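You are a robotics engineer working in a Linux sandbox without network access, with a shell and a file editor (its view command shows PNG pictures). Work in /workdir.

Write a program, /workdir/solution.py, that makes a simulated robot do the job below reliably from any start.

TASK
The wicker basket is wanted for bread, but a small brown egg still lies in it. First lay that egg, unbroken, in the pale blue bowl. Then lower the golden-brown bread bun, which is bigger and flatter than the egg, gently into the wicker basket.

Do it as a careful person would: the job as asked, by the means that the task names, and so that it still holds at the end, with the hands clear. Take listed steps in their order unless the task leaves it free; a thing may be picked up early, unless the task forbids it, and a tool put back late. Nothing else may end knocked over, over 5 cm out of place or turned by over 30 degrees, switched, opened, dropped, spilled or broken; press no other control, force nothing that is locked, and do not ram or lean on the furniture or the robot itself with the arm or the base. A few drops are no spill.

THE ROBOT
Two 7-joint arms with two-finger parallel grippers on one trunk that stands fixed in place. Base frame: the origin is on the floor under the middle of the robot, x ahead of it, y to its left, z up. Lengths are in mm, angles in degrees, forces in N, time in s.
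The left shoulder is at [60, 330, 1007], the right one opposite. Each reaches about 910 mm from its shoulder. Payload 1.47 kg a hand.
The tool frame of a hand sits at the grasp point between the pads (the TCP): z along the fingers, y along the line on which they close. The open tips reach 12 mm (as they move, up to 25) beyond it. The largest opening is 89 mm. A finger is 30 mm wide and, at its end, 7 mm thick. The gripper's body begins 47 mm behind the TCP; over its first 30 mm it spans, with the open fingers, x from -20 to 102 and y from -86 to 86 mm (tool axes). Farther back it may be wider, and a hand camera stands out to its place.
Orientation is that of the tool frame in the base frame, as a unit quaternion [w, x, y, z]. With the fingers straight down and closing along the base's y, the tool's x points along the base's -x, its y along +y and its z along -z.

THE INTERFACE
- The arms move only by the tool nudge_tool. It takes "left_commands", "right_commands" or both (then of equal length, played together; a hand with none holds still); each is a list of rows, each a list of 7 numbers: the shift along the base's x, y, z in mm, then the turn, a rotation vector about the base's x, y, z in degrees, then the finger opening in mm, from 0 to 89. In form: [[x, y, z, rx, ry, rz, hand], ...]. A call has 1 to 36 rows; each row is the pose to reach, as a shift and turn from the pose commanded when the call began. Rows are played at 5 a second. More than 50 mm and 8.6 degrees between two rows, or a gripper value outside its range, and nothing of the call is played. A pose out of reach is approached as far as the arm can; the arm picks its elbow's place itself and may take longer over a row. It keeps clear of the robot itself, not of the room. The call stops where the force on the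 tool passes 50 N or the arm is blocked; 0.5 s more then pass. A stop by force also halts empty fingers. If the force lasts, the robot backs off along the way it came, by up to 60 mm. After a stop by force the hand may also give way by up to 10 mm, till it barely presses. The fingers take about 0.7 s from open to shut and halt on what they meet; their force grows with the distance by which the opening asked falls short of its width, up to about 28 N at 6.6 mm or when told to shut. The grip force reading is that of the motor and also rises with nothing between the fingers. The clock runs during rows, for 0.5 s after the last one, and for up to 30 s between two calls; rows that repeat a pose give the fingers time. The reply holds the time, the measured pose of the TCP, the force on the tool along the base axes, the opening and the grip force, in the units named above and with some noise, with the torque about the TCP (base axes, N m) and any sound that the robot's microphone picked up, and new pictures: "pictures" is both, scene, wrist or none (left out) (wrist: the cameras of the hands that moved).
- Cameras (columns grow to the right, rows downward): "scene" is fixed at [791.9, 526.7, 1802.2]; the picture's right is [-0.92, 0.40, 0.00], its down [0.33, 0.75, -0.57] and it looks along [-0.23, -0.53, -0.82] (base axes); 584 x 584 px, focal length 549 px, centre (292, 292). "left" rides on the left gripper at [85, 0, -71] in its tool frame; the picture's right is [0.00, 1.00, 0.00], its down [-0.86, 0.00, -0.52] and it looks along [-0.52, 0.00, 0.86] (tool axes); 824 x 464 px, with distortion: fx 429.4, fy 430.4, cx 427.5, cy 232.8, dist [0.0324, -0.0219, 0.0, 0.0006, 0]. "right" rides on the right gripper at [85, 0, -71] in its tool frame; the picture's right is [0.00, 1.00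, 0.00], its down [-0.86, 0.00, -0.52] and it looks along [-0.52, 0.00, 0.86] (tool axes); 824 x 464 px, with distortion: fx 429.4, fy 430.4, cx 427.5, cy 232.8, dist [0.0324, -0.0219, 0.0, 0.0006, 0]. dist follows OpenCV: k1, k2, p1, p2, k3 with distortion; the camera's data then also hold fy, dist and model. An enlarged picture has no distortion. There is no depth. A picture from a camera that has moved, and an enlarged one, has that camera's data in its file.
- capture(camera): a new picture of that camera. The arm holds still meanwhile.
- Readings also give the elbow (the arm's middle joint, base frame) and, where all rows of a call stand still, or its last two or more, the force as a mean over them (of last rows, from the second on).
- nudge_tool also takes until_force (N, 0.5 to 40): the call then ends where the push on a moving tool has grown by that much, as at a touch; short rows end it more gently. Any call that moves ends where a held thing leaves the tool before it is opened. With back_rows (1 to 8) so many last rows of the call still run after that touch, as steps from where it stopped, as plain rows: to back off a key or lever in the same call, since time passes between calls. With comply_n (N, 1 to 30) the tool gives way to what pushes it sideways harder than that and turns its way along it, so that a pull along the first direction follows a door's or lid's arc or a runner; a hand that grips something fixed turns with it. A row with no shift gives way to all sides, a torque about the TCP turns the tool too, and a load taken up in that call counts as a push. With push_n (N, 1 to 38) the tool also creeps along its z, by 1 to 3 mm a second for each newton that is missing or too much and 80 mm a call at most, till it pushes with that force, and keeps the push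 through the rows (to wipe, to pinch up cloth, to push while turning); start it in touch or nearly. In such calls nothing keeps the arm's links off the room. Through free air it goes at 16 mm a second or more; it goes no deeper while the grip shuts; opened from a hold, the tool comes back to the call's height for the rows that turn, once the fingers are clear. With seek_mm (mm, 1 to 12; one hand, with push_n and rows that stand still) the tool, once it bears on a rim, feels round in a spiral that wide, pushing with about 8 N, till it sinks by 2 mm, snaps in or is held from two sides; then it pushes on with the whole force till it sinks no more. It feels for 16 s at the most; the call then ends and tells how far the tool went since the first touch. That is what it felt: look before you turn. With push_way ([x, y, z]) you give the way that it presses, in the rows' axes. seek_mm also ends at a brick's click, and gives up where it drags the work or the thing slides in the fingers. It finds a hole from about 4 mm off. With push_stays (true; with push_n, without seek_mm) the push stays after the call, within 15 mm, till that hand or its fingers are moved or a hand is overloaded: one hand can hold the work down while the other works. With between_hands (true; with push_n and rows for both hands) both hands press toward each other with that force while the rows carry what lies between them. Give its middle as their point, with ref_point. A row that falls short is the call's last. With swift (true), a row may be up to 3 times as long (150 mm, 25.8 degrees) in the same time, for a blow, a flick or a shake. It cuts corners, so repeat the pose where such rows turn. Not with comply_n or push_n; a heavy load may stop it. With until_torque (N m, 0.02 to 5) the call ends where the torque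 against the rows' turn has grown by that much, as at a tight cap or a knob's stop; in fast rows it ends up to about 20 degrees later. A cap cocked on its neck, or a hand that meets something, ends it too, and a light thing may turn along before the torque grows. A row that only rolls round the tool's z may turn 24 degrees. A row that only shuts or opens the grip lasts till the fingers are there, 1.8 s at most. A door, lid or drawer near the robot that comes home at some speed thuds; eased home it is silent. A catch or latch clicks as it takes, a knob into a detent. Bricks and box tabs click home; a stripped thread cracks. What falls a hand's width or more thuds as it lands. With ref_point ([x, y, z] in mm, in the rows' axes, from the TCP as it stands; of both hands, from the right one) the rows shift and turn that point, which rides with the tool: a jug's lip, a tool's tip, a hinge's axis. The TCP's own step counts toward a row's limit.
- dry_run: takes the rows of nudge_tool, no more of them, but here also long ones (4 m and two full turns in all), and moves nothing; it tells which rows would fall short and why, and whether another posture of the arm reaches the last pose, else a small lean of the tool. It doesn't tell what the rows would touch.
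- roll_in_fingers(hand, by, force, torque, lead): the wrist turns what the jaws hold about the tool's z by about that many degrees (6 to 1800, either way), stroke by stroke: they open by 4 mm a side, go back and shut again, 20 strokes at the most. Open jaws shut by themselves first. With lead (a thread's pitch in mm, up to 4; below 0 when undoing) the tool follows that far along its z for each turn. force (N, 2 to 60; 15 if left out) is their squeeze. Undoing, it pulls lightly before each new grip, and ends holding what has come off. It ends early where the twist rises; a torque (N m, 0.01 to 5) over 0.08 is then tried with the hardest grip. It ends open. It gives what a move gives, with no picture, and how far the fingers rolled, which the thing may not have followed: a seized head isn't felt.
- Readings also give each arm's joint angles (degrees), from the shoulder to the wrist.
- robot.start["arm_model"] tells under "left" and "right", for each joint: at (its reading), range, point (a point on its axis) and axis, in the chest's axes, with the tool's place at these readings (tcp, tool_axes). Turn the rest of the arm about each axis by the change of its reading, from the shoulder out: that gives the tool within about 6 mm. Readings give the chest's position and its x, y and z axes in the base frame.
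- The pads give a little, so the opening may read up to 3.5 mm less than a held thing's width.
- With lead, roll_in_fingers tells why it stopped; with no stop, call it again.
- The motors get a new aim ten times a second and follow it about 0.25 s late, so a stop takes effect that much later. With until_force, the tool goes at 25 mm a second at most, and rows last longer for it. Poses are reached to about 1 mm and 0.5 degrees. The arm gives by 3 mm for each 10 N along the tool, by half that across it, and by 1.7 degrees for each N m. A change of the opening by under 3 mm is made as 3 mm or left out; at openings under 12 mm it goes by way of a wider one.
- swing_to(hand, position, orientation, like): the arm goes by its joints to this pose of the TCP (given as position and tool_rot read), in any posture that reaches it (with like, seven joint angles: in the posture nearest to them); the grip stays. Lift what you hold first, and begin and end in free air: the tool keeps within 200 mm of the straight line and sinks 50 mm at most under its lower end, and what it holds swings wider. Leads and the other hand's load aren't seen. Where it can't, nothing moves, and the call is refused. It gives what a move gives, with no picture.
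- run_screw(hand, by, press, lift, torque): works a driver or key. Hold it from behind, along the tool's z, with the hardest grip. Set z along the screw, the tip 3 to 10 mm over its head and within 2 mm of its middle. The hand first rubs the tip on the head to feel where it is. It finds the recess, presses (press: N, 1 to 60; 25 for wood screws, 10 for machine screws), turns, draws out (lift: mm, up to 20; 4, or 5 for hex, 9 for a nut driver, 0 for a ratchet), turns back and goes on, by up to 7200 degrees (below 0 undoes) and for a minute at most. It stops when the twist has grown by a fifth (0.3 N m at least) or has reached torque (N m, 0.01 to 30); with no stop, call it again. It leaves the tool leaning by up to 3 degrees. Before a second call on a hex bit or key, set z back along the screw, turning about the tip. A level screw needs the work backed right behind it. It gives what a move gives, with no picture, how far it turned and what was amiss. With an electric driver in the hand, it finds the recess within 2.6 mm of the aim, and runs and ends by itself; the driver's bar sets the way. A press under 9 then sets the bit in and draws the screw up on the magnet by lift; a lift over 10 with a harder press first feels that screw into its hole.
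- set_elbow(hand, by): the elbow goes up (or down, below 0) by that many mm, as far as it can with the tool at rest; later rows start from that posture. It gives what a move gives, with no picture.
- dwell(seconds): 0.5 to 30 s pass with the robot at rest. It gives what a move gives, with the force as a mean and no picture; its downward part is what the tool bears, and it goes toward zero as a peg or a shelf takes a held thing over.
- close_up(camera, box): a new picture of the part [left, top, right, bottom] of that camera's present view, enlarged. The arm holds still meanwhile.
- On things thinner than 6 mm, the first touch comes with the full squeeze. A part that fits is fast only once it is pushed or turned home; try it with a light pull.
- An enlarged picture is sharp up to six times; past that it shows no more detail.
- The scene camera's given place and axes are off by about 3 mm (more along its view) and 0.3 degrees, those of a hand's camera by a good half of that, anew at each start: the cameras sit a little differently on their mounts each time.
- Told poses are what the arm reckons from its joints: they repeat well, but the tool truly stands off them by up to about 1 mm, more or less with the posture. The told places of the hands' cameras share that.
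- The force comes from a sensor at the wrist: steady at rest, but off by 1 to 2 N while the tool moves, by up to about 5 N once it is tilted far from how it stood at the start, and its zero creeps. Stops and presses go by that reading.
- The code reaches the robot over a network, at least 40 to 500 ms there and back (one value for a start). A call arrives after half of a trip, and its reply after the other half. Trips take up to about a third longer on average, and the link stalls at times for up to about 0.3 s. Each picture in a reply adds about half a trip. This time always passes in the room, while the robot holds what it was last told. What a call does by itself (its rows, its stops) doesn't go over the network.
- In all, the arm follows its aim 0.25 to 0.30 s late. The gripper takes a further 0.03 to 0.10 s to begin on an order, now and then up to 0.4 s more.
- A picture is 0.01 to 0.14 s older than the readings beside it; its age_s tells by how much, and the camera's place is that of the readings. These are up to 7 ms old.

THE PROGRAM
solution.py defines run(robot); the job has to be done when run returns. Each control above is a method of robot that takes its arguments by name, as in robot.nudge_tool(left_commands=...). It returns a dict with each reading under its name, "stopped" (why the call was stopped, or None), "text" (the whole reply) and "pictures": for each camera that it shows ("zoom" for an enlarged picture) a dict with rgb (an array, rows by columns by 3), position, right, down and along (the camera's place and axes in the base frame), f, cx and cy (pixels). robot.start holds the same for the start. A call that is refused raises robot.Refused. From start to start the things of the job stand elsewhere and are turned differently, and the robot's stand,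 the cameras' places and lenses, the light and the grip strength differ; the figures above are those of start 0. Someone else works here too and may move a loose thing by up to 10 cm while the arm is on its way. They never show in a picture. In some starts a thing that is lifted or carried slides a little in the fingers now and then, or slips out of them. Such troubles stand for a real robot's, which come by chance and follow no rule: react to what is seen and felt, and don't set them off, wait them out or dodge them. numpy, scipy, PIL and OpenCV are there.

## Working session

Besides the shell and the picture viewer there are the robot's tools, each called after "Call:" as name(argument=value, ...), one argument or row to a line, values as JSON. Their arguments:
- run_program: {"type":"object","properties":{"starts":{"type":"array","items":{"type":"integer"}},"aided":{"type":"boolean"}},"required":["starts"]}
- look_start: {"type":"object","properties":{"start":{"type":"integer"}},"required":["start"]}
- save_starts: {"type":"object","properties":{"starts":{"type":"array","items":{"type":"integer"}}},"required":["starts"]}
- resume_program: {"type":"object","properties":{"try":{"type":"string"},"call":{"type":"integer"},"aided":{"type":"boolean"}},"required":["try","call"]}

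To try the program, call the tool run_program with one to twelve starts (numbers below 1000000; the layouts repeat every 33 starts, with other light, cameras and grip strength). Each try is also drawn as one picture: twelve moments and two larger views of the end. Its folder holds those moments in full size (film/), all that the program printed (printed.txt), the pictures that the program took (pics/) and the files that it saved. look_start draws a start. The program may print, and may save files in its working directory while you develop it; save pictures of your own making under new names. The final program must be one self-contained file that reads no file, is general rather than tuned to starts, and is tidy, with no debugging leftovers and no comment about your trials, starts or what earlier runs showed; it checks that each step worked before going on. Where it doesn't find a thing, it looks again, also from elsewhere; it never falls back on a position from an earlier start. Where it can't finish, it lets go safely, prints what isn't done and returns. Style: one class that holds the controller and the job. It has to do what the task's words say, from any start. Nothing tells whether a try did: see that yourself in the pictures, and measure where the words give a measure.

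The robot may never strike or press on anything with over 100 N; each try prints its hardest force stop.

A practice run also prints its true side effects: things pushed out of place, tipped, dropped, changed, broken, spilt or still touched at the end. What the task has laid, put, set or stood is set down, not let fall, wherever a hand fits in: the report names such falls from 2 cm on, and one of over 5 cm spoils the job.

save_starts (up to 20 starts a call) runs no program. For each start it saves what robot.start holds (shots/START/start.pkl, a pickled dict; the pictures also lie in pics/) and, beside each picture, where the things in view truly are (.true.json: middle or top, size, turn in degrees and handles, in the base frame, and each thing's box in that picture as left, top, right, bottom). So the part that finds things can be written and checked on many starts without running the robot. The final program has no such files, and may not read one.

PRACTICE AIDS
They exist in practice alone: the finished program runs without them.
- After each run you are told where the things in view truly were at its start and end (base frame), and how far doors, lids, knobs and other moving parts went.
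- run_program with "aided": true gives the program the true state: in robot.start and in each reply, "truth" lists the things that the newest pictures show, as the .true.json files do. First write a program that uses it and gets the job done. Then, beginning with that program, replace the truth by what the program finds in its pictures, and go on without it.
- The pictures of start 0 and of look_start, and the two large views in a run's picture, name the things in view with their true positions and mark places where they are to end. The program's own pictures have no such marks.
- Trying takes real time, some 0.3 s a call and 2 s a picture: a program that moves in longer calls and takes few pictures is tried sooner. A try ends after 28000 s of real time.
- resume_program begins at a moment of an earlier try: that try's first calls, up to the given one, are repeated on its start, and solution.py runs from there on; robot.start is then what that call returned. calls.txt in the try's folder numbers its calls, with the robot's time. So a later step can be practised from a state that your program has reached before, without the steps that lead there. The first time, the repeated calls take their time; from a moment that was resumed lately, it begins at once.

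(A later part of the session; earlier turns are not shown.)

```bash
cd /workdir; sed -n 1,420p src/d_job.py
```

```text
# ---------------------------------------------------------------------------------------------
# The controller and the job
# ---------------------------------------------------------------------------------------------

class EggAndBun:
    """Moves the arms, keeps track of the four things and does the job step by step."""

    def __init__(self, robot):
        self.robot = robot
        self.state = robot.start
        self.models = robot.start["arm_model"]
        chest = np.array(robot.start["chest position"])
        self.shoulder = {hand: chest + self.models[hand]["point"][0] for hand in HANDS}
        self.aim = {hand: self.pose(hand) for hand in HANDS}
        self.opening = {hand: 89.0 for hand in HANDS}
        self.station = {hand: "start" for hand in HANDS}
        self.layout = {}
        self.hold = None
        self.basket_moved = np.zeros(3)
        self.missed_at = np.zeros(3)
        self.done = set()

    # ----- moving -----

    def pose(self, hand):
        w, x, y, z = self.state[f"{hand}_tool_rot"]
        return np.array(self.state[f"{hand}_position"]), Rotation.from_quat([x, y, z, w]).as_matrix()

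    def follow(self, hand, positions, rotations, **options):
        """Play poses as rows. True if the hand got to the last one without a stop."""
        positions, rotations = with_small_turns(self.aim[hand], positions, rotations)
        for first in range(0, len(positions), 35):
            origin, axes = self.aim[hand]
            shifts = positions[first:first + 35] - origin
            turns = Rotation.from_matrix(rotations[first:first + 35] @ axes.T).as_rotvec(degrees=True)
            rows = np.c_[shifts, turns, np.full(len(shifts), self.opening[hand])].tolist()
            self.state = self.robot.nudge_tool(**{f"{hand}_commands": rows + rows[-1:]}, **options)
            self.aim[hand] = (origin + shifts[-1], rotations[first + len(rows) - 1])
            position, rotation = self.pose(hand)
            askew = np.degrees(Rotation.from_matrix(rotation @ self.aim[hand][1].T).magnitude())
            if self.state["stopped"] or np.linalg.norm(position - self.aim[hand][0]) > 5 or askew > 3:
                self.aim[hand] = (position, rotation)
                return False
        return True

    def move(self, hand, position, rotation=None, step=28.0, ease=True, **options):
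        """Go straight to a pose, at most `step` mm a row, leaning the hand where the reach needs it."""
        origin, axes = self.aim[hand]
        ends = Rotation.from_matrix([axes, axes if rotation is None else rotation])
        angle = np.degrees((ends[1] * ends[0].inv()).magnitude())
        count = max(np.linalg.norm(position - origin) / step, angle / 6.0, 1.0)
        part = np.linspace(0, 1, int(np.ceil(count * (np.pi / 2 if ease else 1))) + 1)[1:]
        if ease:
            part = (1 - np.cos(np.pi * part)) / 2
        positions = origin + part[:, None] * (position - origin)
        rotations = lean_into_reach(self.shoulder[hand], positions, Slerp([0, 1], ends)(part).as_matrix())
        return self.follow(hand, positions, rotations, **options)

    def set_fingers(self, hand, opening):
        self.opening[hand] = float(np.clip(opening, 0, 89))
        position, rotation = self.aim[hand]
        for _ in range(2):
            if self.follow(hand, np.array([position] * 2), np.array([rotation] * 2)):
                break

    def finger_reading(self, hand):
        return self.state[f"{hand}_grip_width"], self.state[f"{hand}_finger_force"]

    def swing(self, hand, position, rotation):
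        """Go through free air by the joints, into the posture with the elbow on top."""
        sense = np.sign(self.models[hand]["axis"][0][2])
        reach = apart(position, self.shoulder[hand])
        like = [sense * bearing(position - self.shoulder[hand]), np.interp(reach, (280, 750), (-38, 30)), 0,
                np.interp(reach, (280, 750), (110, 60)), 0, 75, 0]
        x, y, z, w = Rotation.from_matrix(rotation).as_quat()
        try:
            self.state = self.robot.swing_to(hand=hand, position=position.tolist(), like=[float(v) for v in like],
                                             orientation=[float(v) for v in (w, x, y, z)])
        except self.robot.Refused:
            return self.move(hand, position, rotation)
        self.aim[hand] = self.pose(hand)
        return not self.state["stopped"]

    def rise(self, hand, height=TRAVEL_HEIGHT):
        """Draw the hand up along its pads to the height at which it clears everything."""
        for _ in range(3):
            position, rotation = self.aim[hand]
            if position[2] > height - 3:
                return
            self.move(hand, position + (height - position[2]) * way_up(rotation), step=16)

    def park(self, hand):
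        """Take the hand back beside the trunk, out of the other's way and the scene camera's view."""
        if self.station[hand] == "parked":
            return
        self.rise(hand, TRAVEL_HEIGHT + 70)
        outward = 10 * np.sign(self.shoulder[hand][1])
        self.swing(hand, at_height(self.shoulder[hand] + 285 * heading(outward), WORKTOP + 310), leaning(outward, 10))
        self.station[hand] = "parked"

    def withdraw(self):
        """Park the hand that is out over the worktop."""
        for hand in HANDS:
            if self.station[hand] == "out":
                self.park(hand)

    def travel(self, hand, position, rotation):
        """Go to a pose over the worktop, above everything that stands on it."""
        self.park(HANDS[hand == "left"])
        if self.station[hand] != "out":
            self.station[hand] = "out"
            if not self.swing(hand, *view_pose(self.shoulder[hand], at_height(position, WORKTOP + 100), NEAR_VIEW)):
                return False
        self.rise(hand)
        if np.linalg.norm(position - self.aim[hand][0]) < 1 and np.allclose(rotation, self.aim[hand][1], atol=0.01):
            return True
        return self.move(hand, position, rotation, step=24 if self.hold else 40)

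    def hover(self, hand, position, rotation, height=TRAVEL_HEIGHT):
        """Go to the top of the way down to a pose."""
        return self.travel(hand, position + (height - position[2]) * way_up(rotation), rotation)

    # ----- looking -----

    def view(self, camera, hold=None):
        picture = self.robot.capture(camera=camera)["pictures"][camera]
        if camera == "scene":
            return make_view(picture)
        return make_view(picture, hand_cover(*self.pose(camera), self.finger_reading(camera)[0], hold))

    def look(self, camera):
        return self.read(self.view(camera, self.hold))

    def read(self, view):
        """Update the layout from a view. Returns the names of the things that it shows.

        A rough sighting replaces a better one only if it shows that the thing has been moved.
        """
        names = [name for name in THINGS if not (self.hold and self.hold["name"] == name)]
        found = find_things(view, names, self.layout)
        for name, new in found.items():
            old = self.layout.get(name)
            if not old or new["error"] < max(old["error"], 5.0) or apart(new["at"], old["at"]) > 3 * new["error"]:
                self.layout[name] = new
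        return set(found)

    def inspect(self, hand, name, place, distance=NEAR_VIEW):
        """Look for a thing from above a place, and follow it until it is in the middle of the view."""
        for _ in range(3):
            target = view_target(self.layout, place)
            self.travel(hand, *view_pose(self.shoulder[hand], target, distance))
            if name not in self.look(hand):
                return False
            place = self.layout[name]["at"]
            if distance == NEAR_VIEW and apart(view_target(self.layout, place), target) < 45:
                break
            distance = NEAR_VIEW
        return True

    def places_to_search(self, name):
        """Places at which to look for a thing, the likeliest first, each with a viewing distance."""
        if name in self.layout:
            yield self.layout[name]["at"], NEAR_VIEW
        if not self.hold:
            self.withdraw()
        scene = self.view("scene")
        hints = [self.layout[name]["at"]] if name in self.read(scene) else []
        hints += [at_height(place, WORKTOP) for place in likely_places(scene, name, 2)]
        vessels = [self.layout[vessel]["at"] for vessel in SECTION if name not in SECTION and vessel in self.layout]
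        for place in hints[:1] + vessels + hints[1:]:
            yield place, NEAR_VIEW
        side = 1 if name not in self.layout or self.layout[name]["at"][1] > 0 else -1
        for x, y in SWEEP:
            yield np.array([x, side * y, WORKTOP]), FAR_VIEW

    def locate(self, name, hand=None):
        """Find a thing and see it from above, with the given hand's camera if that gets there."""
        for place, distance in chain(self.places_to_search(name), self.places_to_search(name)):
            reaches = hand is not None and apart(place, self.shoulder[hand]) < VIEW_REACH
            if not reaches and self.hold:
                continue
            if self.inspect(hand if reaches else self.nearer_hand(place), name, place, distance):
                return
        raise RuntimeError(f"can't find the {name}")

    def nearer_hand(self, point):
        return min(HANDS, key=lambda hand: apart(point, self.shoulder[hand]))

    def lies_in(self, name, vessel):
        return vessel_around(self.layout, self.layout[name]["at"]) == vessel

    def holding(self, hand):
        """Check that the thing is still between the fingers: the egg by feel, the soft bun by sight."""
        if self.hold:
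            if self.hold["name"] == "egg":
                width, force = self.finger_reading(hand)
                held = force > 4 and width > self.opening[hand] + 0.3
            else:
                held = bun_in_fingers(self.view(hand), *self.pose(hand), self.hold, self.layout["bun"]["ground"])
            if not held:
                print(f"The {self.hold['name']} is not in the hand any more.")
                self.hold = None
        return self.hold is not None

    # ----- the basket -----

    def slide_basket(self, hand, shift):
        """Grip the basket's rim and slide it over the worktop by `shift`."""
        plan = plan_rim_grip(self.shoulder[hand], self.layout["basket"]["at"], shift)
        self.opening[hand] = 46.0
        position = self.approach(hand, plan, "basket") if plan else None
        if position is None or room_to_slide(self.layout, shift) < 0:
            return
        before = self.layout["basket"]["at"]
        if self.move(hand, position, plan["rotation"], step=8, until_force=5):
            for opening in (22, 9):
                self.set_fingers(hand, opening)
            if self.finger_reading(hand)[1] > 5:
                start = self.pose(hand)[0]
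                self.move(hand, self.aim[hand][0] + shift, step=6, until_force=14)
                self.layout = with_basket_moved(self.layout, (self.pose(hand)[0] - start) * (1, 1, 0))
            self.set_fingers(hand, 46)
        self.locate("basket", hand)
        self.basket_moved += self.layout["basket"]["at"] - before

    def return_basket(self):
        """Slide the basket back to where it stood before it was drawn nearer."""
        for _ in range(4):
            if np.linalg.norm(self.basket_moved) < 20:
                return
            hand = self.nearer_hand(self.layout["basket"]["at"] - self.basket_moved)
            self.locate("basket", hand)
            share = next((k for k in (1, 0.8, 0.6, 0.4) if room_to_slide(self.layout, -k * self.basket_moved) > 0), 0)
            if share:
                self.slide_basket(hand, -share * self.basket_moved)

    # ----- taking and setting down -----

    def transfer_cost(self, hand, name, vessel, layout):
        take = plan_take(self.shoulder[hand], layout, name)
        leave = take and plan_set_down(self.shoulder[hand], layout, layout[vessel]["at"], take["hold"])
        return take["cost"] + leave["cost"] if leave else np.inf

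    def choose_hand(self, name, vessel):
        """The hand for a transfer and the slide of the basket that it needs first; each may be None."""
        options = [(self.transfer_cost(hand, name, vessel, self.layout), hand, None) for hand in HANDS]
        point = self.layout[name if self.lies_in(name, "basket") else vessel]["at"]
        for reach in EASY_REACH - np.array([0, 50, 100]) if vessel_around(self.layout, point) == "basket" else ():
            for hand, shoulder in self.shoulder.items():
                shift = shift_into_reach(shoulder, self.layout, point, reach) if apart(point, shoulder) > reach + 10 else None
                if shift is not None and plan_rim_grip(shoulder, self.layout["basket"]["at"], shift):
                    cost = self.transfer_cost(hand, name, vessel, with_basket_moved(self.layout, shift))
                    options.append((cost + 12 + 0.02 * np.linalg.norm(shift), hand, shift))
            if any(np.isfinite(option[0]) for option in options):
                break
        cost, hand, shift = min(options, key=lambda option: option[0])
        return (hand, shift) if np.isfinite(cost) else (None, None)

    def approach(self, hand, plan, watched):
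        """Come down toward a planned pose, looking at the `watched` thing on the way.

        Returns the position corrected by what was seen last, or None if the plan doesn't hold any more.
        A thing that doesn't show from near by is relied on only after it was seen again from above.
        """
        planned_for, position, rotation = dict(self.layout), plan["position"], plan["rotation"]
        wide = watched == "basket"
        if not self.hover(hand, position, rotation, TRAVEL_HEIGHT + 60 * wide) or self.hold and not self.holding(hand):
            return None
        for height in [None] if wide else [None, 45]:
            if height and not self.move(hand, position + height * way_up(rotation), rotation, step=10, until_force=5):
                return None
            if watched not in self.look(hand) and apart(self.layout[watched]["at"], self.missed_at) > MOVED:
                self.missed_at = self.layout[watched]["at"]
                return None
            if has_changed(planned_for, self.layout, position, watched):
                return None
            position = plan["position"] + (self.layout[watched]["at"] - planned_for[watched]["at"]) * (1, 1, 0)
        return position

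    def take(self, hand, name):
        """Take the egg or the bun and lift it. True if it is then in the hand."""
        plan = plan_take(self.shoulder[hand], self.layout, name)
        self.opening[hand] = plan["opening"]
        position, rotation = self.approach(hand, plan, name), plan["rotation"]
        if position is None or not self.move(hand, position, rotation, step=6, until_force=4):
            return False
        self.hold = dict(plan["hold"])
        if name == "egg":
            for opening in np.arange(plan["opening"] - 5, GRIP_WIDTH[name] - 9, -SQUEEZE[name]):
                self.set_fingers(hand, opening)
                self.hold["width"], force = self.finger_reading(hand)
                if force > 10:
                    break
        else:
            for opening in (GRIP_WIDTH[name] + SQUEEZE[name], GRIP_WIDTH[name]):
                self.set_fingers(hand, opening)
        if not (self.holding(hand) and self.move(hand, self.aim[hand][0] + 15 * way_up(rotation), step=4)):
            self.let_go(hand, plan["opening"])
            return False
        self.rise(hand)
        return self.holding(hand)

    def lower_to_rest(self, hand, position, rotation):
        """Lower what the hand holds onto its support, which it should meet at `position`.

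        True if it has got there: the hard egg must be felt to touch, the soft bun may settle unfelt.
        """
        way, hard = way_up(rotation), self.hold["name"] == "egg"
        self.move(hand, position + 16 * way, rotation, step=6, until_force=4)
        for _ in range(2):
            if self.aim[hand][0][2] > position[2] + 25:
                return False
            if self.move(hand, position - (7 if hard else 3) * way, rotation, step=0.8, ease=False, until_force=2):
                return not hard
            if self.aim[hand][0][2] < position[2] + 3:
                break
        return self.aim[hand][0][2] < position[2] + 18

    def let_go(self, hand, opening):
        self.set_fingers(hand, opening)
        self.hold = None
        self.rise(hand)

    def set_down(self, hand, vessel):
        """Carry the held thing to a vessel and set it down in the middle, unless that fails or it is lost."""
        name = self.hold["name"]
        for attempt in range(4):
            if attempt:
                self.rise(hand)
                if not self.holding(hand):
                    return
                self.locate(vessel, hand)
            plan = plan_set_down(self.shoulder[hand], self.layout, self.layout[vessel]["at"], self.hold)
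            position = self.approach(hand, plan, vessel) if plan else None
            if position is not None and self.lower_to_rest(hand, position, plan["rotation"]):
                self.let_go(hand, plan["opening"])
                self.layout[name] = {**self.layout[name], "at": self.layout[vessel]["at"], "error": np.inf}
                return

    def put_back(self):
        """Set down what a hand still holds: in the vessel that it came from, or else near where it lay."""
        if not self.hold:
            return
        hand, name = next(hand for hand in HANDS if self.station[hand] == "out"), self.hold["name"]
        self.rise(hand)
        if self.holding(hand) and self.hold["vessel"]:
            with suppress(RuntimeError):
                self.set_down(hand, self.hold["vessel"])
        for place in free_places(self.layout, name):
            if not self.holding(hand):
                return
            plan = plan_set_down(self.shoulder[hand], self.layout, place, self.hold)
            if plan and self.hover(hand, plan["position"], plan["rotation"]):
                if self.lower_to_rest(hand, plan["position"], plan["rotation"]):
                    self.let_go(hand, plan["opening"])

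    # ----- the job -----

    def transfer(self, name, vessel):
        """Bring a thing into a vessel and see it lie there, starting afresh after any mishap."""
        hand = self.choose_hand(name, vessel)[0]
        for _ in range(12):
            for thing in [name] if self.lies_in(name, vessel) else dict.fromkeys([vessel, "basket", name]):
                self.locate(thing, hand)
            if self.lies_in(name, vessel):
                self.done.add(name)
                return
            hand, shift = self.choose_hand(name, vessel)
            if shift is not None:
                self.slide_basket(hand, shift)
            elif hand and self.take(hand, name):
                self.set_down(hand, vessel)
                self.put_back()
                if self.hold:
                    break
        raise RuntimeError(f"can't get the {name} into the {vessel}")

    def do_job(self):
        self.look("scene")
        for name in THINGS:
            if name not in self.layout:
                self.locate(name)
        for _ in range(2):
            for name, vessel in STEPS:
                if name not in self.done:
                    self.transfer(name, vessel)
            self.return_basket()
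            self.withdraw()
            self.look("scene")
            self.done = {name for name, vessel in STEPS if self.lies_in(name, vessel)}
            if len(self.done) == len(STEPS):
                return

    def give_up(self):
        """Leave things safe and tidy when the job can't be finished."""
        for step in (self.put_back, self.return_basket, self.withdraw):
            with suppress(RuntimeError, self.robot.Refused):
                step()
            if self.hold:
                print(f"The {self.hold['name']} is still in the hand: there was no safe place to let go of it.")
                return

    def run(self):
        try:
            self.do_job()
        except (RuntimeError, self.robot.Refused) as trouble:
            print(f"Stopping: {trouble}.")
            self.give_up()
        for name, vessel in STEPS:
            print(f"Done: the {name} lies in the {vessel}." if name in self.done else
                  f"Not done: the {name} was not seen to lie in the {vessel}.")
        if np.linalg.norm(self.basket_moved) > 45:
            print("Not done: the basket is not back where it stood.")


def run(robot):
    EggAndBun(robot).run()
```

```bash
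cd /workdir; cat src/dev_spy.py; ls runs | tail -20; for s in 167 168 176 181; do echo == $s; cat runs/016_start$s/printed.txt; grep -v -i nudge runs/016_start$s/log.txt | cut -c1-220 | head -70; done
```

```text
import pickle, inspect as _insp
NAMES={'wicker basket':'basket','blue bowl':'bowl','egg':'egg','bun':'bun'}
def true_layout(T):
    out={}
    for t in T:
        n=NAMES.get(t['name'])
        if n is None: continue
        d={'at':np.array(t['centre'],float)}
        if n=='egg': d.update(turn=t['yaw']+90,half=HALF_SIZE[n][:2])
        if n=='bun': d.update(turn=0.,half=(40,40)); d['at'][2]+=1
        d['raw']=t; out[n]=d
    return out
LOG=[]
def log(*a): LOG.append(' '.join(str(x) for x in a))
def whoami(): return '>'.join(x.function for x in _insp.stack(0)[2:11][::-1] if x.function not in('run','<module>','_run_code','follow','_run_module_as_main','<lambda>','do_job','transfer','view','g','spy_look','move','_exec','main'))
class Spy:
    def __init__(s,r): s.r=r; s.start=r.start; s.Refused=r.Refused; s.truth=true_layout(r.start.get('truth',[])); s.pics=[]; s.job=None
    def __getattr__(s,k):
        f=getattr(s.r,k)
        def g(**kw):
            who=whoami()
            try: rep=f(**kw)
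            except s.Refused as e:
                log('REFUSED',who,e); raise
            if k=='capture':
                new=true_layout(rep.get('truth',[])); s.truth.update(new); c=kw['camera']; j=s.job
                p=dict(rep['pictures'][c]); p['rgb']=p['rgb'].copy()
                s.pics.append(dict(who=who,camera=c,picture=p,truth=new,all=dict(s.truth),layout=dict(j.layout),hand=None if c=='scene' else (*j.pose(c),j.finger_reading(c)[0],j.hold),t=j.state['clock']))
                log(f"{j.state['clock']:.1f} PIC{len(s.pics)-1} {who} {c}")
            else:
                h=kw.get('hand') or ('left' if 'left_commands' in kw else 'right')
                extra=[l for l in rep['text'].split('\n') if not l.startswith(('left_','right_','chest','clock','left joints allow','right joints allow'))]
                log(f"{rep['clock']:.1f} {who} {h[0]} {rep[h+'_position']} F{rep[h+'_wrist_force']} w{rep[h+'_grip_width']} f{rep[h+'_finger_force']}", ' | '.join(extra)[:200])
            return rep
        return g
_find=find_things
def find_things(view,names,layout):
    f=_find(view,names,layout)
    log('      ',' | '.join(f"{n} {t['at'][0]:.0f},{t['at'][1]:.0f} s{t['score']:.2f} e{t['error']:.0f}"+(f" t{t['turn']:.0f}" if n=='egg' else '')+(f" MOVED{apart(t['at'],layout[n]['at']):.0f}" if n in layout and apart(t['at'],layout[n]['at'])>12 else '') for n,t in f.items()))
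    return f
def run(robot):
    spy=Spy(robot); spy.job=EggAndBun(spy)
    try: spy.job.run()
    finally:
        for p in spy.pics: p['picture']['rgb']=cv2.imencode('.png',p['picture']['rgb'])[1]
        pickle.dump(spy.pics,open('log.pkl','wb')); open('log.txt','w').write('\n'.join(LOG)+'\n')
015_start144
015_start146
015_start150
015_start151
015_start152
015_start160
015_start162
015_start164
016_start167
016_start168
016_start170
016_start171
016_start173
016_start174
016_start175
016_start176
016_start178
016_start180
016_start181
016_start182
== 167
Done: the egg lies in the bowl.
Done: the bun lies in the basket.
0.0 PIC0 look scene
       basket 706,-113 s0.92 e6 | egg 695,-84 s0.89 e6 t20
0.0 PIC1 locate>places_to_search scene
       basket 706,-113 s0.92 e6 | egg 694,-83 s0.79 e6 t25
4.4 locate>inspect>travel>park>swing l [340.1, 379.8, 1219.5] F[0.1, 0.0, 0.6] w88.9 f0.2 
7.8 locate>inspect>travel>swing r [444.3, -346.3, 1228.3] F[-0.3, 0.1, 0.3] w88.9 f0.1 
9.6 locate>inspect>travel r [489.6, -347.8, 1129.1] F[0.0, 0.0, 0.2] w88.9 f0.1 
9.6 PIC2 locate>inspect>look right
       basket 701,-118 s0.19 e16 | bowl 542,-352 s0.97 e3 | egg 691,-87 s0.17 e9 t2
11.2 locate>places_to_search>withdraw>park>rise r [489.9, -348.5, 1140.3] F[0.0, 0.1, -0.1] w88.9 f0.0 
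12.8 locate>places_to_search>withdraw>park>swing r [340.0, -379.3, 1219.9] F[-0.2, 0.1, -0.2] w88.9 f0.0 
12.8 PIC3 locate>places_to_search scene
       basket 706,-113 s0.92 e6 | bowl 543,-351 s0.48 e5 | egg 694,-85 s0.97 e6 t16
16.0 locate>inspect>travel>swing l [727.3, 278.9, 1228.2] F[0.4, -0.4, 0.7] w88.9 f0.0 
17.9 locate>inspect>travel l [780.8, 273.9, 1128.3] F[0.2, -0.3, 0.6] w88.9 f0.0 
17.9 PIC4 locate>inspect>look left
       bun 817,278 s1.00 e3
20.8 locate>inspect>travel>park>rise l [780.9, 274.1, 1139.3] F[-0.1, -0.2, 0.5] w88.9 f0.1 
23.0 locate>inspect>travel>park>swing l [340.4, 379.9, 1219.9] F[0.1, -0.1, 0.4] w88.9 f0.0 
24.3 locate>inspect>travel>swing r [453.2, -347.8, 1228.1] F[0.0, 0.3, 0.0] w88.9 f0.0 
25.9 locate>inspect>travel r [497.1, -349.8, 1154.4] F[0.0, 0.1, 0.0] w88.9 f0.0 
25.9 PIC5 locate>inspect>look right
       basket 701,-119 s0.22 e14 | bowl 542,-352 s0.97 e3 | egg 693,-86 s0.46 e5 t9
29.6 locate>inspect>travel r [662.8, -127.2, 1230.8] F[-0.1, -0.1, 0.2] w88.9 f0.1 
29.6 PIC6 locate>inspect>look right
       basket 705,-120 s0.79 e4 | bowl 539,-354 s0.15 e11 | egg 692,-87 s1.00 e4 t12
31.2 locate>inspect>travel r [662.0, -133.4, 1231.0] F[0.0, 0.2, 0.3] w88.9 f0.0 
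31.2 PIC7 locate>inspect>look right
       basket 704,-120 s0.74 e4 | bowl 538,-354 s0.18 e10 | egg 692,-87 s1.00 e4 t11
34.6 take>approach>hover>travel r [703.3, -116.4, 1071.0] F[0.0, 0.0, 0.3] w58.0 f0.0 
34.6 PIC8 take>approach>look right
       basket 697,-110 s0.20 e6 MOVED12 | egg 692,-88 s1.00 e3 t12
39.4 take>approach r [696.7, -101.0, 994.6] F[0.1, 0.2, 0.2] w58.0 f0.0 
39.4 PIC9 take>approach>look right
       egg 692,-89 s1.00 e2 t12
43.3 take r [691.9, -91.7, 949.5] F[-0.2, -0.1, 0.2] w58.0 f0.0 
44.8 take>set_fingers r [691.9, -91.7, 949.6] F[-0.1, 0.0, 0.1] w52.9 f0.1 
46.0 take>set_fingers r [691.9, -91.6, 949.6] F[-0.1, 0.1, 0.2] w49.0 f0.0 
47.2 take>set_fingers r [691.9, -91.7, 949.6] F[-0.2, 0.1, 0.2] w46.1 f0.1 
48.4 take>set_fingers r [691.9, -91.7, 949.6] F[-0.1, -0.1, 0.4] w42.8 f0.1 
50.0 take>set_fingers r [691.9, -91.7, 949.7] F[-0.1, 0.0, 0.4] w42.1 f18.3 
52.2 take r [693.2, -94.5, 964.6] F[-0.1, 0.1, -0.5] w42.1 f18.2 
55.3 take>rise r [702.6, -117.5, 1070.5] F[0.0, 0.2, -0.4] w42.1 f17.4 
60.0 set_down>approach>hover>travel r [542.4, -351.3, 1070.8] F[0.0, 0.0, -0.4] w42.1 f17.6 
60.0 PIC10 set_down>approach>look right
       bowl 540,-352 s0.69 e3
64.3 set_down>approach r [541.7, -352.1, 1000.9] F[0.0, 0.0, -0.3] w42.1 f17.9 
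64.3 PIC11 set_down>approach>look right
       bowl 540,-352 s0.49 e3
67.1 set_down>lower_to_rest r [540.9, -352.5, 971.9] F[-0.2, -0.1, -0.3] w42.1 f17.8 
71.9 set_down>lower_to_rest r [541.0, -352.4, 957.8] F[-0.3, 0.0, 0.5] w42.1 f18.0 stopped in row 21 (right hand): the force on the tool changed by as much as was asked; the commanded pose now lies on the row's line, as 
73.4 set_down>let_go>set_fingers r [541.1, -352.4, 957.8] F[-0.2, 0.0, 0.1] w52.6 f0.0 
76.6 set_down>let_go>rise r [540.8, -352.6, 1070.7] F[-0.1, 0.1, -0.1] w52.6 f0.1 
78.8 locate>inspect>travel r [495.0, -350.2, 1153.4] F[0.0, 0.0, 0.1] w52.6 f0.0 
78.8 PIC12 locate>inspect>look right
       basket 699,-117 s0.22 e14 | bowl 542,-351 s0.54 e4 | egg 537,-354 s1.00 e3 t-10
81.3 locate>inspect>travel>park>swing r [340.3, -379.8, 1220.3] F[0.0, 0.0, -0.2] w52.6 f0.0 
83.4 locate>inspect>travel>swing l [600.1, -47.3, 1225.9] F[-0.1, -0.5, 0.2] w88.9 f0.1 
84.8 locate>inspect>travel l [642.8, -76.0, 1222.4] F[-0.3, -0.3, 0.5] w88.9 f0.2 
84.8 PIC13 locate>inspect>look left
       basket 703,-123 s0.82 e4 | bowl 541,-357 s0.48 e5 | bun 815,279 s0.50 e6 | egg 538,-357 s1.00 e4 t-16
89.3 locate>inspect>travel l [772.8, 281.9, 1149.5] F[-0.1, -0.4, 0.3] w88.9 f0.1 
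89.3 PIC14 locate>inspect>look left
       bun 817,278 s1.00 e3
91.9 take>approach>hover>travel l [817.8, 278.3, 1071.1] F[-0.1, -0.3, 0.5] w88.9 f0.0 
91.9 PIC15 take>approach>look left
       bun 817,278 s1.00 e3
97.1 take>approach l [817.7, 278.6, 982.7] F[0.0, -0.5, 0.4] w88.9 f0.0 
97.1 PIC16 take>approach>look left
       bun 818,278 s0.89 e2
== 168
Done: the egg lies in the bowl.
Done: the bun lies in the basket.
0.0 PIC0 look scene
       basket 745,-140 s0.95 e6 | egg 735,-111 s1.00 e5 t11
0.0 PIC1 locate>places_to_search scene
       basket 745,-140 s0.95 e6 | egg 735,-111 s1.00 e5 t14
5.6 locate>inspect>travel>park>swing l [341.0, 379.3, 1220.4] F[-0.1, 0.0, -0.1] w88.7 f0.0 
9.5 locate>inspect>travel>swing r [499.6, -389.1, 1228.9] F[-0.3, 0.2, 0.0] w88.7 f0.1 
11.7 locate>inspect>travel r [543.0, -395.0, 1128.5] F[-0.2, -0.2, 0.1] w88.7 f0.1 
11.7 PIC2 locate>inspect>look right
       basket 748,-140 s0.22 e14 | bowl 595,-401 s0.95 e3
14.1 locate>places_to_search>withdraw>park>rise r [543.0, -395.1, 1140.1] F[-0.2, 0.0, 0.1] w88.7 f0.1 
16.3 locate>places_to_search>withdraw>park>swing r [340.0, -379.3, 1219.5] F[-0.1, 0.1, 0.2] w88.7 f0.0 
16.3 PIC3 locate>places_to_search scene
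       basket 745,-140 s0.95 e6 | bowl 587,-402 s0.41 e5 | egg 734,-110 s0.97 e5 t20
18.8 locate>inspect>travel>swing l [486.1, 233.6, 1228.8] F[-0.2, 0.4, -0.2] w88.7 f0.0 
20.9 locate>inspect>travel l [528.6, 223.7, 1128.9] F[-0.4, 0.1, -0.2] w88.7 f0.0 
20.9 PIC4 locate>inspect>look left
       bun 578,237 s0.77 e3
23.9 locate>inspect>travel>park>rise l [529.2, 224.4, 1140.4] F[-0.3, 0.2, -0.3] w88.7 f0.1 
26.1 locate>inspect>travel>park>swing l [340.7, 379.9, 1220.1] F[0.0, 0.0, -0.1] w88.7 f0.0 
27.9 locate>inspect>travel>swing r [506.5, -388.4, 1228.7] F[-0.3, 0.2, 0.3] w88.7 f0.0 
29.9 locate>inspect>travel r [550.7, -394.8, 1153.3] F[-0.2, 0.0, 0.1] w88.7 f0.0 
29.9 PIC5 locate>inspect>look right
       basket 749,-140 s0.24 e14 | bowl 595,-401 s0.95 e3 | egg 740,-105 s0.40 e6 t-8
34.4 locate>inspect>travel r [694.4, -154.2, 1228.7] F[-0.1, 0.1, 0.0] w88.7 f0.0 
34.4 PIC6 locate>inspect>look right
       basket 754,-142 s0.92 e4 | bowl 593,-407 s0.17 e11 | bun 571,240 s0.39 e7 | egg 739,-110 s1.00 e4 t12
36.7 locate>inspect>travel r [703.0, -156.0, 1227.8] F[-0.1, 0.1, 0.2] w88.7 f0.1 
36.7 PIC7 locate>inspect>look right
       basket 753,-141 s0.92 e4 | bun 570,240 s0.36 e7 | egg 739,-110 s1.00 e4 t11
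41.1 take>approach>hover>travel r [748.7, -140.1, 1070.1] F[-0.2, 0.0, 0.3] w58.0 f0.1 
41.1 PIC8 take>approach>look right
       egg 739,-111 s1.00 e3 t12
46.8 take>approach r [743.0, -124.1, 994.1] F[-0.1, 0.0, 0.0] w58.0 f0.0 
46.8 PIC9 take>approach>look right
       egg 739,-111 s1.00 e2 t12
51.5 take r [739.6, -114.6, 948.7] F[-0.3, 0.0, 0.1] w58.0 f0.1 
53.3 take>set_fingers r [739.6, -114.7, 948.7] F[-0.2, -0.1, 0.1] w52.9 f0.1 
54.9 take>set_fingers r [739.6, -114.7, 948.7] F[-0.3, 0.2, 0.1] w50.0 f0.2 
56.5 take>set_fingers r [739.6, -114.7, 948.7] F[-0.2, 0.1, 0.1] w46.1 f0.1 
58.0 take>set_fingers r [739.5, -114.6, 948.8] F[-0.2, 0.2, 0.2] w42.8 f0.3 
59.6 take>set_fingers r [739.5, -114.5, 948.9] F[-0.4, 0.3, 0.1] w41.7 f18.5 
62.2 take r [740.8, -118.0, 964.3] F[-0.3, 0.3, -0.5] w41.7 f17.3 
65.6 take>rise r [748.4, -141.3, 1070.0] F[0.0, 0.1, -0.6] w41.7 f17.7 
70.9 set_down>approach>hover>travel r [595.7, -401.2, 1070.1] F[-0.1, 0.2, -0.6] w41.1 f17.0 
70.9 PIC10 set_down>approach>look right
       bowl 595,-401 s0.54 e3
76.1 set_down>approach r [595.8, -401.5, 1000.5] F[-0.3, 0.4, -0.5] w41.1 f16.8 
76.1 PIC11 set_down>approach>look right
       bowl 594,-404 s0.45 e3
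79.7 set_down>lower_to_rest r [595.2, -404.8, 971.2] F[-0.3, 0.3, -0.5] w41.1 f16.7 
84.6 set_down>lower_to_rest r [595.7, -404.8, 956.6] F[-0.3, 0.2, 0.2] w41.1 f17.4 stopped in row 20 (right hand): the force on the tool changed by as much as was asked; the commanded pose now lies on the row's line, as 
86.4 set_down>let_go>set_fingers r [595.7, -404.9, 956.6] F[-0.5, 0.1, 0.1] w51.7 f0.1 
90.0 set_down>let_go>rise r [595.2, -404.4, 1070.2] F[-0.3, 0.1, 0.1] w51.7 f0.0 
92.6 locate>inspect>travel r [549.2, -397.4, 1153.4] F[-0.2, 0.2, -0.1] w51.7 f0.1 
92.6 PIC12 locate>inspect>look right
       basket 749,-140 s0.24 e14 | bowl 595,-400 s0.63 e4 | egg 592,-407 s1.00 e3 t-17
97.6 locate>inspect>travel r [702.3, -154.8, 1228.9] F[0.1, 0.2, 0.5] w51.7 f0.1 
97.6 PIC13 locate>inspect>look right
       basket 755,-141 s0.70 e4 | bowl 592,-408 s0.36 e6 | bun 572,240 s0.40 e7 | egg 592,-414 s0.54 e5 t17
102.8 locate>inspect>travel r [547.5, 204.0, 1148.4] F[-0.1, 0.0, 0.0] w51.7 f0.0 
102.8 PIC14 locate>inspect>look right
       bun 574,233 s0.82 e3
107.3 take>approach>hover>travel r [573.8, 234.1, 1070.5] F[0.0, 0.1, 0.1] w88.7 f0.0 
107.3 PIC15 take>approach>look right
       bun 575,232 s0.89 e3
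113.3 take>approach r [574.4, 232.9, 982.1] F[-0.2, 0.0, 0.0] w88.7 f0.0 
113.3 PIC16 take>approach>look right
       bun 575,232 s0.92 e2
117.8 take r [574.6, 232.3, 937.3] F[-0.2, 0.0, -0.1] w88.7 f0.1 
119.5 take>set_fingers r [574.5, 232.4, 937.3] F[-0.2, 0.1, 0.0] w79.6 f0.0 
== 176
Done: the egg lies in the bowl.
Done: the bun lies in the basket.
0.0 PIC0 look scene
       basket 620,16 s0.65 e6 | bowl 630,-252 s0.97 e5 | egg 609,48 s0.77 e5 t-27
0.0 PIC1 locate>places_to_search scene
       basket 620,16 s0.65 e6 | bowl 630,-252 s1.00 e5 | egg 609,48 s0.79 e5 t-16
4.7 locate>inspect>travel>park>swing r [340.2, -379.8, 1220.4] F[0.2, 0.0, -0.3] w88.8 f0.1 
8.5 locate>inspect>travel>swing l [516.1, 325.6, 1228.6] F[-0.7, 0.3, 0.1] w88.8 f0.1 
10.5 locate>inspect>travel l [561.7, 326.2, 1129.0] F[-0.8, 0.4, 0.2] w88.8 f0.1 
10.5 PIC2 locate>inspect>look left
       basket 617,23 s0.31 e10 | bun 605,348 s1.00 e3
12.8 locate>inspect>travel>park>rise l [562.2, 325.2, 1140.0] F[-0.7, 0.2, 0.1] w88.8 f0.0 
14.6 locate>inspect>travel>park>swing l [340.2, 379.9, 1219.7] F[-0.5, 0.0, 0.2] w88.8 f0.1 
16.9 locate>inspect>travel>swing r [541.1, -265.1, 1229.3] F[0.6, 0.4, -0.7] w88.8 f0.1 
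19.5 locate>inspect>travel r [585.5, -257.1, 1152.9] F[0.7, 0.1, -0.4] w88.8 f0.0 
19.5 PIC3 locate>inspect>look right
       basket 618,14 s0.25 e10 | bowl 630,-253 s1.00 e3 | egg 611,49 s0.56 e5 t-12
23.2 locate>inspect>travel r [581.9, -6.2, 1229.4] F[0.6, -0.1, -0.6] w88.8 f0.0 
23.2 PIC4 locate>inspect>look right
       basket 621,14 s0.69 e4 | bowl 631,-256 s0.53 e5 | bun 606,347 s0.44 e6 | egg 612,47 s1.00 e4 t-2
25.1 locate>inspect>travel r [583.7, -9.5, 1229.5] F[0.7, 0.0, -0.2] w88.8 f0.1 
25.1 PIC5 locate>inspect>look right
       basket 622,15 s0.77 e4 | bowl 630,-256 s0.53 e5 | bun 605,347 s0.44 e6 | egg 612,48 s1.00 e4 t-2
29.6 take>approach>hover>travel r [609.4, 19.7, 1069.8] F[0.7, 0.1, 0.0] w58.1 f0.1 
29.6 PIC6 take>approach>look right
       basket 618,26 s0.22 e5 MOVED12 | bun 603,349 s0.42 e5 | egg 611,48 s1.00 e3 t-1
34.6 take>approach r [610.3, 35.3, 993.4] F[0.3, 0.0, -0.3] w58.1 f0.1 
34.6 PIC7 take>approach>look right
       egg 611,48 s1.00 e2 t-1
38.8 take r [610.9, 45.8, 948.5] F[0.5, -0.1, -0.3] w58.1 f0.1 
40.4 take>set_fingers r [610.9, 45.8, 948.6] F[0.5, -0.3, -0.2] w52.8 f0.0 
41.8 take>set_fingers r [610.9, 45.8, 948.6] F[0.5, -0.2, -0.2] w48.7 f0.0 
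43.2 take>set_fingers r [610.9, 45.8, 948.7] F[0.5, 0.0, -0.2] w46.1 f0.5 
44.6 take>set_fingers r [610.9, 46.0, 948.9] F[0.5, 0.3, 0.5] w42.5 f0.8 
46.2 take>set_fingers r [610.9, 45.9, 949.0] F[0.5, 0.0, 2.2] w42.5 f17.5 
48.6 take r [610.8, 43.3, 964.0] F[0.4, 0.1, -1.0] w42.5 f17.4 
51.8 take>rise r [608.6, 19.9, 1070.1] F[0.4, -0.3, -0.9] w42.5 f17.5 
56.5 set_down>approach>hover>travel r [630.7, -252.4, 1069.2] F[0.1, 0.1, -0.8] w42.5 f17.5 
56.5 PIC8 set_down>approach>look right
       basket 618,16 s0.22 e14 | bowl 628,-252 s0.69 e3
61.1 set_down>approach r [628.8, -252.0, 999.7] F[0.4, 0.0, -0.9] w42.5 f17.6 
61.1 PIC9 set_down>approach>look right
       bowl 628,-252 s0.60 e3
64.2 set_down>lower_to_rest r [628.4, -251.2, 971.0] F[0.3, 0.2, -0.9] w42.5 f17.8 
69.1 set_down>lower_to_rest r [628.3, -251.6, 956.1] F[0.5, 0.1, -0.1] w42.5 f17.8 stopped in row 21 (right hand): the force on the tool changed by as much as was asked; the commanded pose now lies on the row's line, as 
70.6 set_down>let_go>set_fingers r [628.3, -251.7, 956.2] F[0.3, 0.1, -0.3] w52.3 f0.0 
74.0 set_down>let_go>rise r [628.4, -251.9, 1070.1] F[0.4, -0.1, 0.0] w52.3 f0.0 
76.4 locate>inspect>travel r [583.6, -258.7, 1153.7] F[0.8, 0.3, -0.5] w52.3 f0.1 
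76.4 PIC10 locate>inspect>look right
       basket 618,14 s0.25 e10 | bowl 629,-252 s0.82 e3 | egg 628,-259 s1.00 e3 t8
79.2 locate>inspect>travel>park>swing r [340.4, -380.3, 1220.4] F[0.6, -0.1, -0.3] w52.3 f0.0 
80.9 locate>inspect>travel>swing l [544.4, 57.8, 1228.5] F[-0.3, 0.0, -0.1] w88.8 f0.1 
82.3 locate>inspect>travel l [582.7, 37.3, 1230.2] F[-0.2, 0.2, 0.1] w88.8 f0.1 
82.3 PIC11 locate>inspect>look left
       basket 620,14 s0.79 e4 | bowl 630,-254 s0.58 e5 | bun 604,344 s0.17 e8 | egg 627,-259 s0.85 e4 t-0
86.4 locate>inspect>travel l [557.5, 348.1, 1148.8] F[-0.9, 0.5, 0.2] w88.8 f0.1 
86.4 PIC12 locate>inspect>look left
       basket 618,24 s0.29 e11 | bun 605,349 s1.00 e3
91.8 take>approach>hover>travel l [604.1, 350.1, 1070.3] F[0.0, 0.0, 0.1] w88.8 f0.0 
91.8 PIC13 take>approach>look left
       bun 604,348 s0.95 e3
97.5 take>approach l [603.6, 348.4, 978.1] F[-0.2, 0.0, 0.2] w88.8 f0.0 
97.5 PIC14 take>approach>look left
       bun 604,347 s0.41 e3
101.5 take l [603.7, 348.4, 933.8] F[-0.2, 0.0, 0.2] w88.8 f0.0 
103.1 take>set_fingers l [603.7, 348.4, 933.9] F[-0.1, 0.1, 0.2] w79.9 f0.1 
104.6 take>set_fingers l [603.7, 348.4, 934.0] F[-0.2, 0.1, 0.6] w68.4 f0.8 
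104.6 PIC15 take>holding left
107.2 take l [603.5, 348.4, 948.3] F[-0.2, 0.0, -0.3] w67.9 f0.1 
110.5 take>rise l [603.7, 348.5, 1070.4] F[-0.4, 0.1, -0.4] w67.9 f0.4 
110.5 PIC16 take>holding left
116.6 set_down>approach>hover>travel l [618.6, 15.9, 1129.8] F[-0.4, 0.3, -0.5] w67.9 f0.5 
== 181
Done: the egg lies in the bowl.
Done: the bun lies in the basket.
0.0 PIC0 look scene
       basket 693,-27 s0.95 e6 | bowl 761,-275 s0.72 e5 | egg 681,3 s1.00 e6 t15
0.0 PIC1 locate>places_to_search scene
       basket 693,-26 s0.95 e6 | bowl 761,-275 s0.72 e5 | egg 681,3 s1.00 e6 t11
4.3 locate>inspect>travel>park>swing r [341.0, -379.1, 1219.8] F[-0.2, 0.0, 0.2] w88.8 f0.1 
7.7 locate>inspect>travel>swing l [423.5, 345.6, 1229.3] F[0.1, -0.4, 0.0] w88.8 f0.0 
9.6 locate>inspect>travel l [468.7, 346.9, 1128.1] F[-0.5, -0.4, -0.1] w88.8 f0.1 
9.6 PIC2 locate>inspect>look left
       bun 522,362 s0.72 e3
11.6 locate>inspect>travel>park>rise l [468.4, 346.7, 1139.8] F[0.2, -0.2, -0.1] w88.8 f0.0 
13.2 locate>inspect>travel>park>swing l [340.8, 379.8, 1220.4] F[0.6, -0.2, -0.5] w88.8 f0.1 
15.8 locate>inspect>travel>swing r [672.0, -282.7, 1229.4] F[-0.1, -0.1, -0.3] w88.8 f0.0 
18.2 locate>inspect>travel r [717.4, -277.4, 1153.0] F[0.0, -0.4, 0.0] w88.8 f0.1 
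18.2 PIC3 locate>inspect>look right
       basket 703,-37 s0.26 e11 MOVED14 | bowl 769,-281 s1.00 e3 | egg 692,-8 s1.00 e4 t14 MOVED16
21.4 locate>inspect>travel r [652.5, -45.4, 1229.3] F[0.1, -0.6, -0.6] w88.8 f0.1 
21.4 PIC4 locate>inspect>look right
       basket 702,-35 s0.77 e4 MOVED13 | bowl 769,-280 s0.92 e4 | bun 524,361 s0.24 e10 | egg 692,-5 s1.00 e4 t11
23.1 locate>inspect>travel r [661.1, -53.7, 1229.7] F[-0.1, -0.2, -0.1] w88.8 f0.0 
23.1 PIC5 locate>inspect>look right
       basket 703,-36 s0.84 e4 | bowl 769,-280 s0.95 e4 | egg 692,-5 s1.00 e4 t12
26.2 take>approach>hover>travel r [706.6, -32.0, 1069.7] F[0.1, -0.2, -0.3] w58.0 f0.1 
26.2 PIC6 take>approach>look right
       basket 701,-31 s0.24 e5 | egg 691,-6 s1.00 e3 t11
31.0 take>approach r [697.8, -16.6, 993.6] F[0.4, -0.4, -0.2] w58.0 f0.2 
31.0 PIC7 take>approach>look right
       egg 692,-6 s1.00 e2 t10
34.9 take r [692.8, -7.6, 948.5] F[0.1, -0.8, 0.1] w58.0 f0.0 
36.1 take>set_fingers r [692.6, -7.1, 948.6] F[0.1, -0.5, -0.2] w52.8 f0.0 
37.4 take>set_fingers r [692.7, -7.1, 948.6] F[0.1, -0.6, -0.2] w50.0 f0.1 
38.6 take>set_fingers r [692.7, -7.2, 948.6] F[0.1, -0.7, -0.1] w46.0 f0.6 
39.9 take>set_fingers r [692.7, -7.2, 948.7] F[0.0, -0.8, -0.1] w42.8 f0.3 
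41.5 take>set_fingers r [692.7, -7.2, 948.7] F[0.0, -0.6, 0.0] w42.0 f18.1 
43.8 take r [694.6, -11.1, 963.4] F[-0.3, -0.5, -0.9] w42.0 f18.2 
46.8 take>rise r [705.9, -31.9, 1069.4] F[0.2, -0.6, -0.8] w42.0 f17.7 
51.1 set_down>approach>hover>travel r [769.0, -279.7, 1069.6] F[-0.2, -0.5, -0.7] w41.6 f17.8 
51.1 PIC8 set_down>approach>look right
       basket 701,-40 s0.25 e13 | bowl 767,-282 s0.57 e3
55.5 set_down>approach r [767.3, -281.6, 999.9] F[-0.1, -0.4, -0.6] w41.6 f17.8 
55.5 PIC9 set_down>approach>look right
       basket 699,-41 s0.15 e17 | bowl 767,-282 s0.61 e3
58.3 set_down>lower_to_rest r [767.3, -281.7, 970.8] F[0.0, -0.3, -0.9] w41.6 f17.4 
63.0 set_down>lower_to_rest r [767.3, -281.6, 957.6] F[0.1, -0.3, 0.5] w41.6 f17.9 stopped in row 20 (right hand): the force on the tool changed by as much as was asked; the commanded pose now lies on the row's line, as 
64.4 set_down>let_go>set_fingers r [767.4, -281.6, 957.6] F[0.0, -0.3, -0.1] w52.0 f0.0 
67.6 set_down>let_go>rise r [767.5, -282.5, 1070.0] F[-0.2, -0.5, -0.3] w52.0 f0.1 
69.3 locate>inspect>travel r [721.4, -285.1, 1153.3] F[-0.1, -0.8, -0.2] w52.0 f0.1 
69.3 PIC10 locate>inspect>look right
       basket 702,-38 s0.42 e7 | bowl 768,-281 s0.97 e3 | egg 763,-284 s1.00 e3 t-11
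71.9 locate>inspect>travel>park>swing r [340.5, -379.5, 1220.6] F[-0.4, -0.4, -0.5] w52.0 f0.1 
73.8 locate>inspect>travel>swing l [610.9, 15.2, 1228.3] F[0.2, -0.2, -0.3] w88.8 f0.0 
75.1 locate>inspect>travel l [651.7, -5.4, 1226.7] F[0.1, -0.4, -0.2] w88.8 f0.0 
75.1 PIC11 locate>inspect>look left
       basket 707,-35 s0.79 e4 | bowl 773,-284 s0.42 e6 | egg 766,-287 s0.47 e5 t-17
79.7 locate>inspect>travel l [478.0, 360.2, 1149.0] F[-0.2, -0.4, -0.2] w88.8 f0.0 
79.7 PIC12 locate>inspect>look left
       bun 522,362 s0.77 e4
83.7 take>approach>hover>travel l [523.5, 363.0, 1070.7] F[0.1, -0.1, -0.4] w88.8 f0.0 
83.7 PIC13 take>approach>look left
       bun 521,363 s0.87 e3
89.1 take>approach l [522.0, 363.7, 978.9] F[-0.1, -0.1, -0.2] w88.8 f0.1 
89.1 PIC14 take>approach>look left
       bun 520,362 s0.79 e2
92.8 take l [520.9, 363.1, 933.7] F[0.0, 0.1, -0.2] w88.8 f0.0 
94.3 take>set_fingers l [521.0, 363.1, 933.8] F[0.2, 0.0, -0.3] w80.0 f0.2 
95.7 take>set_fingers l [521.0, 363.1, 933.9] F[0.2, -0.1, 0.1] w68.4 f1.4 
95.7 PIC15 take>holding left
97.9 take l [521.2, 362.5, 948.4] F[0.0, -0.3, -0.8] w68.0 f0.5 
101.2 take>rise l [520.9, 362.7, 1071.0] F[0.2, -0.2, -0.7] w68.0 f0.0 
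101.2 PIC16 take>holding left
108.1 set_down>approach>hover>travel l [706.9, -33.1, 1130.6] F[0.3, 0.1, -0.7] w68.0 f0.7 
```

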